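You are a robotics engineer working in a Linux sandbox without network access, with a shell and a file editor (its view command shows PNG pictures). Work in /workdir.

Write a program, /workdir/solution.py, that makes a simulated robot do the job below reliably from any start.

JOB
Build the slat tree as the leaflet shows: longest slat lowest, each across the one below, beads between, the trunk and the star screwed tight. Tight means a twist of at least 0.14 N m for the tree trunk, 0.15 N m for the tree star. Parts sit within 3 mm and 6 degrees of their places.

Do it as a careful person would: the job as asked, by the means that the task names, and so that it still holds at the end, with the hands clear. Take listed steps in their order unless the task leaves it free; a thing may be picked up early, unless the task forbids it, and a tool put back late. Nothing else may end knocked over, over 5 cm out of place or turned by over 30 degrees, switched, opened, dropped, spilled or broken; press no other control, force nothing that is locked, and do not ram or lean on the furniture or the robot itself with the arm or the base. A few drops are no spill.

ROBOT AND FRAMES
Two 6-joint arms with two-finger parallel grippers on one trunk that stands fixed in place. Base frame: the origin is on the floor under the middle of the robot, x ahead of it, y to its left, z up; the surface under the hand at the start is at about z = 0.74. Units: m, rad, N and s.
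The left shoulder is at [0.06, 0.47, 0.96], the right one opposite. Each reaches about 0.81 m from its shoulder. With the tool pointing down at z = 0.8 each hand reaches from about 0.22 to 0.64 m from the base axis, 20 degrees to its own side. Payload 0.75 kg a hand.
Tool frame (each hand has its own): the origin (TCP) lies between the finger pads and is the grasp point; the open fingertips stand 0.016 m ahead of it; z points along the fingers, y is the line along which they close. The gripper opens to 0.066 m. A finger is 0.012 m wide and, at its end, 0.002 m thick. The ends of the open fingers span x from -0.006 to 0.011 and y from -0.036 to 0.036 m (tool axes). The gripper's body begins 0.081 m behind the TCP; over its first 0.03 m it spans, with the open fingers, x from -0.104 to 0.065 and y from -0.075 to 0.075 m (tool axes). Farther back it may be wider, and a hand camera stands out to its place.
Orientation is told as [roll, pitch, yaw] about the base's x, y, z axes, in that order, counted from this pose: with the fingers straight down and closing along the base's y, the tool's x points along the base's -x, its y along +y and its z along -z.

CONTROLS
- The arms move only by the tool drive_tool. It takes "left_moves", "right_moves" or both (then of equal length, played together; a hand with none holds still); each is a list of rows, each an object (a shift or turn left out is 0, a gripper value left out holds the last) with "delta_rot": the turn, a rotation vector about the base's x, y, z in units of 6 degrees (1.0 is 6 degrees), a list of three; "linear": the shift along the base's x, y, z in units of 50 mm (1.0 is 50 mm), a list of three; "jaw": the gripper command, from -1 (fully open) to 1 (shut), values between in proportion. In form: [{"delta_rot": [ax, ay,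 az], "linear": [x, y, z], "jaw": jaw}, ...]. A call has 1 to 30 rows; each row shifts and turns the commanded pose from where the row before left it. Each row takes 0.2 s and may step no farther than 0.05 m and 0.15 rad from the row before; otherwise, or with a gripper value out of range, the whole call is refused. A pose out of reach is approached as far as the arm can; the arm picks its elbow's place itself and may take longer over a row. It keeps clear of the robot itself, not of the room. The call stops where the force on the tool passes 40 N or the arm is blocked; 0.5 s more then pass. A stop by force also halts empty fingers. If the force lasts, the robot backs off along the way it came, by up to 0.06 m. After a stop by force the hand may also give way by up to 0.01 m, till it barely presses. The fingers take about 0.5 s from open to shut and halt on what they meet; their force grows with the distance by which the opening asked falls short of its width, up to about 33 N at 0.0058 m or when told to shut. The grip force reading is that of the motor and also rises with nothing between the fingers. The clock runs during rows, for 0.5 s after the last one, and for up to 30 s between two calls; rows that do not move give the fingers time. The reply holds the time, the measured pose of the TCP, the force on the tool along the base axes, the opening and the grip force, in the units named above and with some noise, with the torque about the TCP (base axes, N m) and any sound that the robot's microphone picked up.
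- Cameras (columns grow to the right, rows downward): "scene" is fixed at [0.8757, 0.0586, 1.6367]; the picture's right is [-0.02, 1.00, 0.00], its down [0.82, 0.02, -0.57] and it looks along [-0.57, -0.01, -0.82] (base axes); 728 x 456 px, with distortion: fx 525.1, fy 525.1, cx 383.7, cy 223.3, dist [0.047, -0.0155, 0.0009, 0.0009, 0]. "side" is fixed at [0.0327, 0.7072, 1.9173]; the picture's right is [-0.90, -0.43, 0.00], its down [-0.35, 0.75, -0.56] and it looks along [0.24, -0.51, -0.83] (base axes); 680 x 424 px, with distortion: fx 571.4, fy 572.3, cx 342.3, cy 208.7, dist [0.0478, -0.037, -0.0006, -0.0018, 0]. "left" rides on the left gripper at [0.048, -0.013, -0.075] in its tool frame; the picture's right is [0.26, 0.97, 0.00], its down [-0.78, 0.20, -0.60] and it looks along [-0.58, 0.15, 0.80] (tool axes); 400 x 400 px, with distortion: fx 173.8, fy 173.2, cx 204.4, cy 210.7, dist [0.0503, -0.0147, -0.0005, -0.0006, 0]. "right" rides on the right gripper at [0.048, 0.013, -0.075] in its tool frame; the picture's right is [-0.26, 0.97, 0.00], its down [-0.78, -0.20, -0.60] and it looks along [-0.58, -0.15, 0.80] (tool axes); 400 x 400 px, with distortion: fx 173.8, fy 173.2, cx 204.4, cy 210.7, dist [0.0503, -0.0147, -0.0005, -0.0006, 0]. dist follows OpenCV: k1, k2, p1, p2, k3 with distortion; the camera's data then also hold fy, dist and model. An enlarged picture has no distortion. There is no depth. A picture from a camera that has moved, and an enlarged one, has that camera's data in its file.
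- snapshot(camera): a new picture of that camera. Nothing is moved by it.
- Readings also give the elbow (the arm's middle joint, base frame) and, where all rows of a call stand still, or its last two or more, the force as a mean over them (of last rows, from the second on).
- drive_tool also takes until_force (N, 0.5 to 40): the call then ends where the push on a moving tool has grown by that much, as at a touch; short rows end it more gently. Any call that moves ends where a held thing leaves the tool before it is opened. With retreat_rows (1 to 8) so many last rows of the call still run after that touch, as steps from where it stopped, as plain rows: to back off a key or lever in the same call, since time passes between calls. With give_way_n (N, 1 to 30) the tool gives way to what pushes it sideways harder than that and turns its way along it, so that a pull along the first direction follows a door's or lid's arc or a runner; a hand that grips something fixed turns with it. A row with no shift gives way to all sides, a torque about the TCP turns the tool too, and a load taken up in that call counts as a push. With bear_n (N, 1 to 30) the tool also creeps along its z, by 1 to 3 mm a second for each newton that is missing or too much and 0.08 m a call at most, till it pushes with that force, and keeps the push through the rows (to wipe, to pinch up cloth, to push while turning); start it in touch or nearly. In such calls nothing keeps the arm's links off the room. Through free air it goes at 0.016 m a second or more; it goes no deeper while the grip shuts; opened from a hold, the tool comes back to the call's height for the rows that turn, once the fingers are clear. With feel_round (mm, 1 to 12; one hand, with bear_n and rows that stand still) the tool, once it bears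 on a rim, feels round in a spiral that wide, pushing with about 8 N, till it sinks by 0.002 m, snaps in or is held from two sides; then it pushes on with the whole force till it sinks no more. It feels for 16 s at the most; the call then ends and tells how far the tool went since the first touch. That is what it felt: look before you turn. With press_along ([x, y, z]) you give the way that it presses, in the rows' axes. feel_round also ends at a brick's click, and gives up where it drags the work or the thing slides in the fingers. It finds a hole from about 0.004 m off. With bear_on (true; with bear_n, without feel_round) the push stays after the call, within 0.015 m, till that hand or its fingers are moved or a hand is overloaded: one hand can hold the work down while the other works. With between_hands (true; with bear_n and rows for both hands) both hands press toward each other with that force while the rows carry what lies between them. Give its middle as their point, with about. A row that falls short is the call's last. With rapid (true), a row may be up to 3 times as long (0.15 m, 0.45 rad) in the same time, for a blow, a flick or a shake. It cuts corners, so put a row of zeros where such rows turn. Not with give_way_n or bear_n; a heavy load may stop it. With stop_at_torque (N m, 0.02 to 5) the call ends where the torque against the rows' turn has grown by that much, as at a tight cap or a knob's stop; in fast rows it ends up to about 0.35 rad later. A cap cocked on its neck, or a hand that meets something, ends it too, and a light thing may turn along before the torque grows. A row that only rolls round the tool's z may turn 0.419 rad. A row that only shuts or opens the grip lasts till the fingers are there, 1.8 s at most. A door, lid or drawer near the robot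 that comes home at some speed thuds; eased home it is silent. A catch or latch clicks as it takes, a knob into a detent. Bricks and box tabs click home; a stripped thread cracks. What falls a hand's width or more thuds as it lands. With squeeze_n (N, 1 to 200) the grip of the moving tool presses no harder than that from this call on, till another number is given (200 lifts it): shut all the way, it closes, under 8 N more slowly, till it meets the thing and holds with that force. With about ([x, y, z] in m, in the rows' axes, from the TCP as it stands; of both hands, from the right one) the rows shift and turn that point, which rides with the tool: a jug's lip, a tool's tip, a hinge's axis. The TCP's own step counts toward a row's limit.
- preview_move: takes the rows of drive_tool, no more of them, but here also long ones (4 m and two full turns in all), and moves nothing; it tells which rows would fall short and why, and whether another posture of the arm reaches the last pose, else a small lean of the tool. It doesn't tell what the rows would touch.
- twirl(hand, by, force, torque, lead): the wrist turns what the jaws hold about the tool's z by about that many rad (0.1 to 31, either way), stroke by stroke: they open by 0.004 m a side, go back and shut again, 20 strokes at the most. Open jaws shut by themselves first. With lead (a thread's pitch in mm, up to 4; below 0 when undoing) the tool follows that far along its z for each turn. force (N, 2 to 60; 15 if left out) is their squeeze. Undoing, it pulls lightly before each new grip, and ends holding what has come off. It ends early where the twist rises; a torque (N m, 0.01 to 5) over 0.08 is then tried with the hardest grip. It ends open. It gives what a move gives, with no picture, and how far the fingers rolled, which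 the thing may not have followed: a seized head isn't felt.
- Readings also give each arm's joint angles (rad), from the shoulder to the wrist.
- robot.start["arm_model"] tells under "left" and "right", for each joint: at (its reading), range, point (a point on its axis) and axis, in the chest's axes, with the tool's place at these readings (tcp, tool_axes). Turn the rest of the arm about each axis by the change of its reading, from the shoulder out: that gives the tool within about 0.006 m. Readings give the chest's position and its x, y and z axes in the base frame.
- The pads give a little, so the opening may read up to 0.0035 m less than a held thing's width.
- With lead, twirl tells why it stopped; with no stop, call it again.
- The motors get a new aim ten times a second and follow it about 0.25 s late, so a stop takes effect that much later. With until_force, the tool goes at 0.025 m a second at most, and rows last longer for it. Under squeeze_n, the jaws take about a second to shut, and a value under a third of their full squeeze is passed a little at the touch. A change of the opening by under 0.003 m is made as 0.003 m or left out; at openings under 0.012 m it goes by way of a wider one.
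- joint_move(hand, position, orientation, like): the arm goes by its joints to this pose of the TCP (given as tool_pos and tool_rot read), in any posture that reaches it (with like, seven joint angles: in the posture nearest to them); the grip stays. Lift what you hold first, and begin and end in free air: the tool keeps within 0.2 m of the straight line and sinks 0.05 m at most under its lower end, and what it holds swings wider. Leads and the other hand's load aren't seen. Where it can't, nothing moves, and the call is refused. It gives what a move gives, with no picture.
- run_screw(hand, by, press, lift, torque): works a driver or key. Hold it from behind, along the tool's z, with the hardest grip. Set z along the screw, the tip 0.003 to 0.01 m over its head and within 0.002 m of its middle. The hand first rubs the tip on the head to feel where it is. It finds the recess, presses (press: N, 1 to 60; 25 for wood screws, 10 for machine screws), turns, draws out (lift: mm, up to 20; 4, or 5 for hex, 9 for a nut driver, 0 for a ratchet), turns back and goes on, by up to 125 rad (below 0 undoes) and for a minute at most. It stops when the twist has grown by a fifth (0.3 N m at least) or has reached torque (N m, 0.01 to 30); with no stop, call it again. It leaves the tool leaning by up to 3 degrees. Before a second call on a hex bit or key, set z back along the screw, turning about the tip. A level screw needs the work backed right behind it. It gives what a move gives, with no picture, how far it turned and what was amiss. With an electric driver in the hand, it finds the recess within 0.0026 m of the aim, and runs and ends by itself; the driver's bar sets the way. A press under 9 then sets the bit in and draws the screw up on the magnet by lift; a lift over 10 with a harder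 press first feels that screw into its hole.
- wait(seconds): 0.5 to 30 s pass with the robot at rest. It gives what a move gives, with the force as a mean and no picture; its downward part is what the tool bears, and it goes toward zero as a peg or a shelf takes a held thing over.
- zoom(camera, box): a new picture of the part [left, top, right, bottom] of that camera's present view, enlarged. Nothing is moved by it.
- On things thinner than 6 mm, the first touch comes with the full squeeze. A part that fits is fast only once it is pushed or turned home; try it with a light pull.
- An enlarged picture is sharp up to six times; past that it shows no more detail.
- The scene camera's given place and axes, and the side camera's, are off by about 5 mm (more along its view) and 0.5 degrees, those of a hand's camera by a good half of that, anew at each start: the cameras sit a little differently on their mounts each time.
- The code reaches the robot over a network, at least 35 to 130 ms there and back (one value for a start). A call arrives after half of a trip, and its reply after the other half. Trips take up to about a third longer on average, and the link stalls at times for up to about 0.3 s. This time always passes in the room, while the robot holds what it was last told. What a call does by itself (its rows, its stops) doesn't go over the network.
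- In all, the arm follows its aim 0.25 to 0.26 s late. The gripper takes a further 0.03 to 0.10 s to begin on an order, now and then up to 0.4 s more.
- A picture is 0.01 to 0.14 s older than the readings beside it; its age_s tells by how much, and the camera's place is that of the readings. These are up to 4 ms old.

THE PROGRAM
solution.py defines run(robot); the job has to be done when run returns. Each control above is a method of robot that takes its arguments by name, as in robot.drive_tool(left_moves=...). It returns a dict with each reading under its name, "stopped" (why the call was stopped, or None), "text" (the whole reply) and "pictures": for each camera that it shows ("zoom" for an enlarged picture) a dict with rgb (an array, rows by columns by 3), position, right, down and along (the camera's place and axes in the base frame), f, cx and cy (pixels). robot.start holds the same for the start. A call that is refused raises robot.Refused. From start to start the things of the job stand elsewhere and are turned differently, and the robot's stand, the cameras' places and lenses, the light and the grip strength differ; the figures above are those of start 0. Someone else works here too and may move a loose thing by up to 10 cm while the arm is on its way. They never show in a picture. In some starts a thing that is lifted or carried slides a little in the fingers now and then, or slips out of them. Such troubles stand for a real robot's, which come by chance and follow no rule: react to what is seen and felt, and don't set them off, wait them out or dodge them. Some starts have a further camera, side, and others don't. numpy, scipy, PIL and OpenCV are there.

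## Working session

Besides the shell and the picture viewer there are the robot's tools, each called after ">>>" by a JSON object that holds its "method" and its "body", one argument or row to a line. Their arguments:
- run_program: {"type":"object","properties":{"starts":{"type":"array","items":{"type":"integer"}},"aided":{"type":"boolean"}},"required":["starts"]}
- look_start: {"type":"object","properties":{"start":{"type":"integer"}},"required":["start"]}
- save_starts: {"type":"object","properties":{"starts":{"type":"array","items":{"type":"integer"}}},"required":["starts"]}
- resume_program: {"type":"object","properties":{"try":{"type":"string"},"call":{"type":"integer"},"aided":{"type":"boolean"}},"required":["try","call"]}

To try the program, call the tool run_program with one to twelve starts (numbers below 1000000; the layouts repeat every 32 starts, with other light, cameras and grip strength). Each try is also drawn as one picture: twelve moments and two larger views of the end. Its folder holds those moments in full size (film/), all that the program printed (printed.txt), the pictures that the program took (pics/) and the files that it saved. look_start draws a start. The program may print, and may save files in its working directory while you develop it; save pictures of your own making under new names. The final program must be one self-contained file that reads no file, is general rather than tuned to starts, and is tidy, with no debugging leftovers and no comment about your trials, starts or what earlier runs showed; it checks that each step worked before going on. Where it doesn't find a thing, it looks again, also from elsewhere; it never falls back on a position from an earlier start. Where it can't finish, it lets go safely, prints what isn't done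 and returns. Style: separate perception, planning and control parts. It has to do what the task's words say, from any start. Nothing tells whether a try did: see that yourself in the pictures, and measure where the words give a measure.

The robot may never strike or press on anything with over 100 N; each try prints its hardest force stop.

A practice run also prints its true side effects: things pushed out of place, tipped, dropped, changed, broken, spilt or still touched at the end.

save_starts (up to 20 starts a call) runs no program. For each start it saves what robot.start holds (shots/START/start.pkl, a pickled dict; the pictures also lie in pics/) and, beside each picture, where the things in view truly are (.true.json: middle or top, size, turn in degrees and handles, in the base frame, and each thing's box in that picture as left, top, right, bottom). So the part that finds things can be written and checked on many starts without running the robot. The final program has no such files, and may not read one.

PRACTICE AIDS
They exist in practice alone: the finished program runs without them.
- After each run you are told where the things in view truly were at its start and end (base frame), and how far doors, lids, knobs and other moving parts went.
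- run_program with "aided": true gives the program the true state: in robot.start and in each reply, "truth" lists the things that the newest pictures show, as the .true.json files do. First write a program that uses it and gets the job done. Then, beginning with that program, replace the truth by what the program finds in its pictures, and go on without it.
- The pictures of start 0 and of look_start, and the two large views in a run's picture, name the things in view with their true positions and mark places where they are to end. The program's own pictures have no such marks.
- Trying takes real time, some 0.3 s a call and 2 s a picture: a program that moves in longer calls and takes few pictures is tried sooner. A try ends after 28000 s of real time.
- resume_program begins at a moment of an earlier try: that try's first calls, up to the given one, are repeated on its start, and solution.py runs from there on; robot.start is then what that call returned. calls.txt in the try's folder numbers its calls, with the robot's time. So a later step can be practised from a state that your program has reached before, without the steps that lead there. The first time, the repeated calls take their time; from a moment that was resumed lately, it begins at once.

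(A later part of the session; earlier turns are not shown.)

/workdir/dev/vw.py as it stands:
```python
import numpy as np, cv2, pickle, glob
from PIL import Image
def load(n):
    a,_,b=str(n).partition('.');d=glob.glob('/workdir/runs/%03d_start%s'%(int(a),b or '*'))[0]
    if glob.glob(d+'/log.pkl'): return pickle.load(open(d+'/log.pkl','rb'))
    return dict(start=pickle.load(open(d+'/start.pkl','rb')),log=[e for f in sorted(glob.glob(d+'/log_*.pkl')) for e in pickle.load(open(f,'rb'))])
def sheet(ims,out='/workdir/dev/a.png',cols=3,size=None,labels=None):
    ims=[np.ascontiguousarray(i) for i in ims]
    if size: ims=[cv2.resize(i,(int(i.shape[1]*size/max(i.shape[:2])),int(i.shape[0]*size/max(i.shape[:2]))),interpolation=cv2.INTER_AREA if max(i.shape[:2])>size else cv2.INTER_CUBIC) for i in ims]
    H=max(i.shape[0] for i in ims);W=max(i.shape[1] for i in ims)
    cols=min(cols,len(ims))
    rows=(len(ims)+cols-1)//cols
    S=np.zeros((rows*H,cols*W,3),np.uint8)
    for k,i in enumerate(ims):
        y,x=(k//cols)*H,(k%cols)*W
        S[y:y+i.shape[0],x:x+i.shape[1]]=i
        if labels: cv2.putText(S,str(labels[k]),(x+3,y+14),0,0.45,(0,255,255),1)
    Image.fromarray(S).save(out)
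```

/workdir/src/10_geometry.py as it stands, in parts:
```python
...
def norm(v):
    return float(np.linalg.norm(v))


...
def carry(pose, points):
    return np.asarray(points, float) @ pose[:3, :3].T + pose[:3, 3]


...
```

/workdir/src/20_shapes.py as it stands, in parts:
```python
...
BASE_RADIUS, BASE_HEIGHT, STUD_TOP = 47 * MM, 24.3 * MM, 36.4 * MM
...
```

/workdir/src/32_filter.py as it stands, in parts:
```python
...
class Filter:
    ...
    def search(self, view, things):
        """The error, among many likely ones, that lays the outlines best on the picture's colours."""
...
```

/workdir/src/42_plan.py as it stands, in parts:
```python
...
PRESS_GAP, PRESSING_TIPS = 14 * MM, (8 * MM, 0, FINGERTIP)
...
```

View /workdir/dev/a.png

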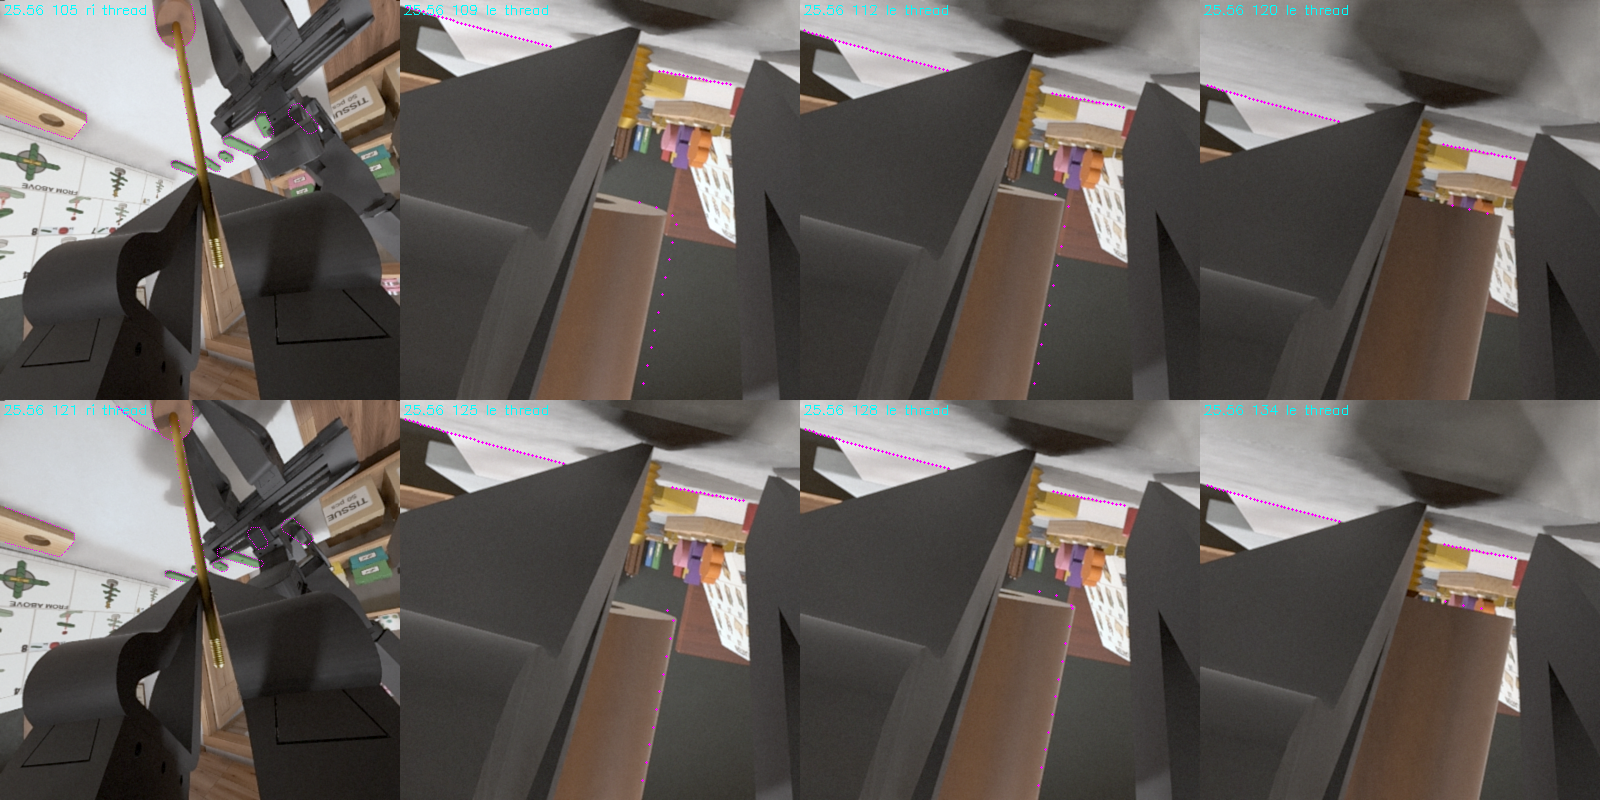

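```bash
cd /workdir; cat > dev/en.py <<'E'
import sys,glob,re,collections
C=collections.defaultdict(list)
for r in sys.argv[1:]:
  for f in sorted(glob.glob('/workdir/runs/%03d_start*/trace.txt'%int(r))):
    key=None;cur=None
    for l in open(f):
        m=re.search(r'pick G\((\w+) ([a-z]+)\d* lean(-?\d+)',l)
        if m: key=(m[1],m[2],abs(int(m[3]))>20)
        if re.search(r'\bthread (left|right)',l): cur=[];C[key].append(cur)
        if 'line_up (False' in l: cur.append('l')
        m=re.search(r'enter \((np\.)?(True|False)',l)
        if m: cur.append('Y' if m[2]=='True' else 'n')
for k in sorted(C): print(k,dict(collections.Counter(''.join(c) for c in C[k])))
E
python dev/en.py 24 25;  f(){ awk -v a=$2 -v b=$3 '$1+0>=a && $1+0<=b' runs/025_start$1/trace.txt | cut -c1-130; }; grep -B14 "SETBACK" runs/025_start60/trace.txt | cut -c1-130; grep -B10 "SETBACK" runs/025_start49/trace.txt | cut -c1-130;
```

```text
('left', 'base', False) {'nlnn': 1}
('left', 'bead', False) {'Y': 1}
('left', 'slat', False) {'nY': 1, 'Y': 6}
('left', 'slat', True) {'Y': 72, 'nY': 9, 'nnnn': 6, 'lY': 1, 'nnnY': 1, 'nnnl': 1, 'nlll': 1, 'nnY': 4, 'llY': 2, 'nlY': 1, 'lnY': 1}
('right', 'bead', False) {'Y': 79, 'nY': 2, 'nlY': 1, 'lY': 1}
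('right', 'bead', True) {'Y': 2}
('right', 'slat', False) {'Y': 3, '': 1}
('right', 'slat', True) {'Y': 2}
('right', 'star', False) {'Y': 16, 'nY': 1}
('right', 'trunk', False) {'lllY': 1, 'llY': 1, 'nY': 1, 'Y': 5, 'nlnn': 1}
('right', 'trunk', True) {'Y': 7, 'lY': 2, 'nnnl': 1, 'nY': 1}
 127   229   stroke (False, 0.04, 'q6 2.54', 'z 29.2')
 127   229   regrip G(right trunk lean0 off0 c0.00) base 5.1
 129   230    . ri 0.3mm 0.1deg ho8 ba9 sl9 be9 be9 tr9 0.2s
 130   234    roll -5.10 False -0.01 q6 -2.55
 131   234    . ri 0.1mm 0.0deg ho9 ba8 sl6 sl9 be9 be9 be9 tr7 0.2s
 132   235    holds (True, 0.0045)
 134   246   roll 5.10 False 0.06 q6 2.54
 134   246   stroke (False, 0.06, 'q6 2.54', 'z 28.4')
 134   246   regrip G(right trunk lean0 off0 c0.00) base 5.1
 136   247    . ri 0.3mm 0.0deg ho8 ba9 sl9 be9 be9 tr9 0.2s
 137   251    roll -5.10 False -0.03 q6 -2.55
 138   251    . ri 0.2mm 0.0deg ho9 ba7 sl6 sl9? be9 be9 be9 tr7 0.2s
 139   252    holds (True, 0.0045)
 141   264   !! stopped in row 17 (right hand): the held thing left the tool; the commanded pose is now the measured one []
 141   264   SETBACK the right hand was stopped: stopped in row 17 (right hand): the held thing left the tool; the commanded pose 
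--
 183   350   regrip G(right trunk lean0 off0 c0.00) base 5.1
 185   351    . ri 0.3mm 0.0deg ho8 ba9 sl9 be9 be9 tr9 0.2s
 186   355    roll -5.10 False 0.01 q6 -2.54
 187   355    . ri 0.4mm 0.0deg ba8 sl7 sl9? be9 be9 be9 tr7 0.2s
 189   358    holds (True, 0.0048)
 191   369   roll 5.09 False 0.13 q6 2.53
 191   369   stroke (False, 0.13, 'q6 2.53', 'z 25.9')
 191   369   regrip G(right trunk lean0 off0 c0.00) base 5.1
 193   370    . ri 0.3mm 0.1deg ho9 ba9 sl9 be9 be9 tr9 0.4s
 194   374    roll -5.10 False -0.02 q6 -2.55
 195   374    . ri 0.1mm 0.1deg ho9 ba8 sl8 sl9 be9 be9 be9 tr8 0.2s
 197   377    holds (True, 0.0045)
 199   388   roll 5.10 False 0.02 q6 2.54
 199   388   stroke (False, 0.02, 'q6 2.54', 'z 26.2')
 199   388   SETBACK the fingertips are not on the base
 183   305    . ri 0.2mm 0.0deg ho9 ba8 be7 be9 be9 tr7 SL0 SL5 BE4 0.6s
 184   307    holds (True, 0.0045)
 186   319   roll 5.11 False 0.02 q6 2.54
 186   319   stroke (False, 0.02, 'q6 2.54', 'z 25.4')
 186   319   regrip G(right trunk lean0 off0 c0.00) base 5.1
 188   320    . ri 0.1mm 0.1deg HO4 ba9 be9 tr9 0.3s
 189   324    roll -5.10 False -0.02 q6 -2.54
 190   324    . ri 0.2mm 0.1deg ho9 ba8 be8 be9 be9 tr7 SL0 SL5 BE4 0.7s
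 192   327    holds (True, 0.0045)
 194   337   !! stopped in row 11 (right hand): the held thing left the tool; the commanded pose is now the measured one []
 194   337   SETBACK the right hand was stopped: stopped in row 11 (right hand): the held thing left the tool; the commanded pose 
```

```bash
cd /workdir/dev; python - <<'E'
from lib import *
for run,n in (('25.60',141),('25.49',194),('25.57',198)):
    D=load(run)
    for e in D['log']:
        if e['kind']=='move' and n-3<=e['n']<=n+1: r=e['r'];print(run,e['n'],r['clock'],len(list(e['args'].values())[0]),r['right_tool_pos'],r['right_finger_gap'],r['right_finger_force'],r['right_joint angles'][-1],r['right_ft_torque'])
D=load('25.60')
for e in D['log']:
    if e['kind']=='pic' and 'things' in e and 95<e['n']<205:
        b=[p for k,L,p in e['things'] if k=='base'][0];tp=e['tools'][0][0];tips=carry(tp,PRESSING_TIPS)-carry(b,(0,0,BASE_HEIGHT))
        T=[t for t in e['truth'] if 'base' in t['name']];U=[t for t in e['truth'] if 'trunk' in t['name'] and 'holder' not in t['name']]
        print(e['n'],e['cam'][:2],e['tag'],'tips',tips*1000,'%.0f'%(norm(tips[:2])*1000),[(t['centre'],t['yaw'],t['tilt']) for t in T+U])
E
```

```text
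25.60 139 252.2 1 [0.3479, -0.045, 0.9269] 0.0045 30.2 -2.55 [-0.19, 0.26, -0.03]
25.60 140 259.6 30 [0.3413, -0.0408, 0.9274] 0.0 22.9 0.698 [0.0, 0.0, -0.01]
25.60 141 264.5 18 [0.3443, -0.0385, 0.9278] 0.0 23.1 2.489 [-0.2, 0.16, 0.02]
25.60 142 267.2 10 [0.3443, -0.0384, 0.9278] 0.0 23.6 2.489 [-0.11, 0.09, 0.04]
25.49 191 326.0 4 [0.3418, -0.0403, 0.9215] 0.0176 0.1 -2.548 [-0.09, -0.06, 0.0]
25.49 192 327.0 1 [0.3419, -0.0401, 0.9214] 0.0045 33.1 -2.548 [-0.29, 0.15, 0.01]
25.49 193 334.4 30 [0.3355, -0.0366, 0.9192] 0.0 25.2 0.688 [0.12, -0.05, 0.01]
25.49 194 337.2 18 [0.3376, -0.0368, 0.9171] 0.0 25.5 1.787 [0.11, -0.17, -0.03]
25.49 195 340.0 11 [0.3372, -0.0366, 0.9169] 0.0 25.3 1.787 [-0.26, 0.08, -0.01]
25.57 196 358.1 1 [0.3454, -0.0576, 0.9221] 0.0046 33.1 -2.546 [-0.24, 0.06, 0.04]
25.57 197 365.6 30 [0.339, -0.0535, 0.9203] 0.0 26.4 0.7 [-0.11, 0.12, 0.01]
25.57 198 369.1 18 [0.3419, -0.0547, 0.918] 0.0 25.3 1.909 [0.13, -0.15, -0.05]
25.57 199 371.9 11 [0.342, -0.0545, 0.9182] 0.0 26.1 1.909 [0.09, -0.15, 0.01]
98 ri thread tips [ 6.34 26.98  1.38] 28 [([0.35, -0.05, 0.759], -16.0, 1), ([0.351, -0.048, 0.864], -25.0, 1)]
99 le thread tips [ 7.33 28.26  0.35] 29 [([0.35, -0.05, 0.759], -16.0, 1), ([0.351, -0.048, 0.864], -25.0, 1)]
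100 ri thread tips [ 7.54 28.52  0.36] 29 [([0.35, -0.05, 0.759], -16.0, 1), ([0.351, -0.048, 0.864], -25.0, 1)]
101 ri thread tips [ 7.29 28.53  0.36] 29 [([0.35, -0.05, 0.759], -16.0, 1), ([0.351, -0.048, 0.864], -25.0, 1)]
102 le thread tips [ 7.38 28.46  0.24] 29 [([0.35, -0.05, 0.759], -16.0, 1), ([0.351, -0.048, 0.864], -25.0, 1)]
108 ri regrip tips [ 5.26 26.91  1.33] 27 [([0.35, -0.049, 0.758], -16.0, 0), ([0.35, -0.049, 0.862], 53.0, 0)]
110 ri regrip tips [ 5.52 26.69  1.33] 27 [([0.35, -0.049, 0.758], -16.0, 0), ([0.35, -0.049, 0.862], 53.0, 0)]
115 ri regrip tips [ 5.66 26.55  1.01] 27 [([0.35, -0.049, 0.758], -17.0, 0), ([0.35, -0.049, 0.861], 133.0, 0)]
117 ri regrip tips [ 5.9  26.33  1.02] 27 [([0.35, -0.049, 0.758], -17.0, 0), ([0.35, -0.049, 0.861], 133.0, 0)]
122 ri regrip tips [ 5.94 26.    1.02] 27 [([0.35, -0.049, 0.758], -17.0, 0), ([0.35, -0.049, 0.86], -159.0, 0)]
124 ri regrip tips [ 6.15 25.98  1.01] 27 [([0.35, -0.049, 0.758], -17.0, 0), ([0.35, -0.049, 0.86], -159.0, 0)]
129 ri regrip tips [ 6.11 26.15  1.02] 27 [([0.35, -0.049, 0.758], -17.0, 0), ([0.35, -0.049, 0.859], -75.0, 0)]
131 ri regrip tips [ 6.3  25.88  1.03] 27 [([0.35, -0.049, 0.758], -17.0, 0), ([0.35, -0.049, 0.859], -75.0, 0)]
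136 ri regrip tips [ 6.16 25.79  1.02] 27 [([0.35, -0.049, 0.758], -17.0, 0), ([0.35, -0.049, 0.858], -1.0, 0)]
138 ri regrip tips [ 6.32 25.69  1.02] 26 [([0.35, -0.049, 0.758], -17.0, 0), ([0.35, -0.049, 0.858], -1.0, 0)]
150 si locate_tree tips [  2.31 503.41 246.5 ] 503 [([0.354, -0.051, 0.758], -13.0, 0), ([0.354, -0.051, 0.858], 2.0, 0)]
151 ri inspect_top tips [  0.5  504.79 246.49] 505 [([0.354, -0.051, 0.758], -13.0, 0), ([0.354, -0.051, 0.858], 2.0, 0)]
152 sc inspect_top tips [  1.32 503.36 246.43] 503 [([0.354, -0.051, 0.758], -13.0, 0), ([0.354, -0.051, 0.858], 2.0, 0)]
153 si inspect_top tips [  2.07 503.62 246.43] 504 [([0.354, -0.051, 0.758], -13.0, 0), ([0.354, -0.051, 0.858], 2.0, 0)]
155 si look_again tips [  2.03 503.71 246.49] 504 [([0.354, -0.051, 0.758], -13.0, 0), ([0.354, -0.051, 0.858], 2.0, 0)]
156 sc look_again tips [  2.05 503.69 246.43] 504 [([0.354, -0.051, 0.758], -13.0, 0), ([0.354, -0.051, 0.858], 2.0, 0)]
157 sc look_again tips [  2.07 503.71 246.41] 504 [([0.354, -0.051, 0.758], -13.0, 0), ([0.354, -0.051, 0.858], 2.0, 0)]
158 sc look_again tips [  2.05 503.71 246.39] 504 [([0.354, -0.051, 0.758], -13.0, 0), ([0.354, -0.051, 0.858], 2.0, 0)]
159 sc look_again tips [  2.05 503.71 246.38] 504 [([0.354, -0.051, 0.758], -13.0, 0), ([0.354, -0.051, 0.858], 2.0, 0)]
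163 le hold_down tips [-2.77 95.44 24.14] 95 [([0.354, -0.051, 0.758], -13.0, 0), ([0.354, -0.051, 0.858], 2.0, 0)]
164 le hold_down tips [-3.51 99.54 24.11] 100 [([0.354, -0.051, 0.758], -13.0, 0), ([0.354, -0.051, 0.858], 2.0, 0)]
170 le hold_down tips [ 8.09 33.5   0.7 ] 34 [([0.354, -0.051, 0.758], -13.0, 0), ([0.354, -0.051, 0.858], 2.0, 0)]
171 le hold_down tips [ 7.97 33.4   0.63] 34 [([0.354, -0.051, 0.758], -13.0, 0), ([0.354, -0.051, 0.858], 2.0, 0)]
174 ri screw_trunk tips [ 7.74 31.04  1.7 ] 32 [([0.354, -0.051, 0.758], -13.0, 0), ([0.354, -0.051, 0.858], 2.0, 0)]
175 ri screw_trunk tips [ 7.68 31.5   1.77] 32 [([0.354, -0.051, 0.758], -13.0, 0), ([0.354, -0.051, 0.858], 2.0, 0)]
177 ri screw_trunk tips [ 8.01 31.38  1.75] 32 [([0.354, -0.051, 0.758], -13.0, 0), ([0.354, -0.051, 0.858], 2.0, 0)]
185 ri regrip tips [ 8.12 31.09  1.78] 32 [([0.354, -0.052, 0.758], -14.0, 0), ([0.354, -0.052, 0.858], 1.0, 0)]
187 ri regrip tips [ 8.19 30.79  1.68] 32 [([0.354, -0.052, 0.758], -14.0, 0), ([0.354, -0.052, 0.858], 1.0, 0)]
193 ri regrip tips [13.95 35.03  1.58] 38 [([0.348, -0.056, 0.758], -21.0, 0), ([0.348, -0.056, 0.858], -7.0, 0)]
195 ri regrip tips [13.91 34.97  1.58] 38 [([0.348, -0.056, 0.758], -21.0, 0), ([0.348, -0.056, 0.858], -7.0, 0)]
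```

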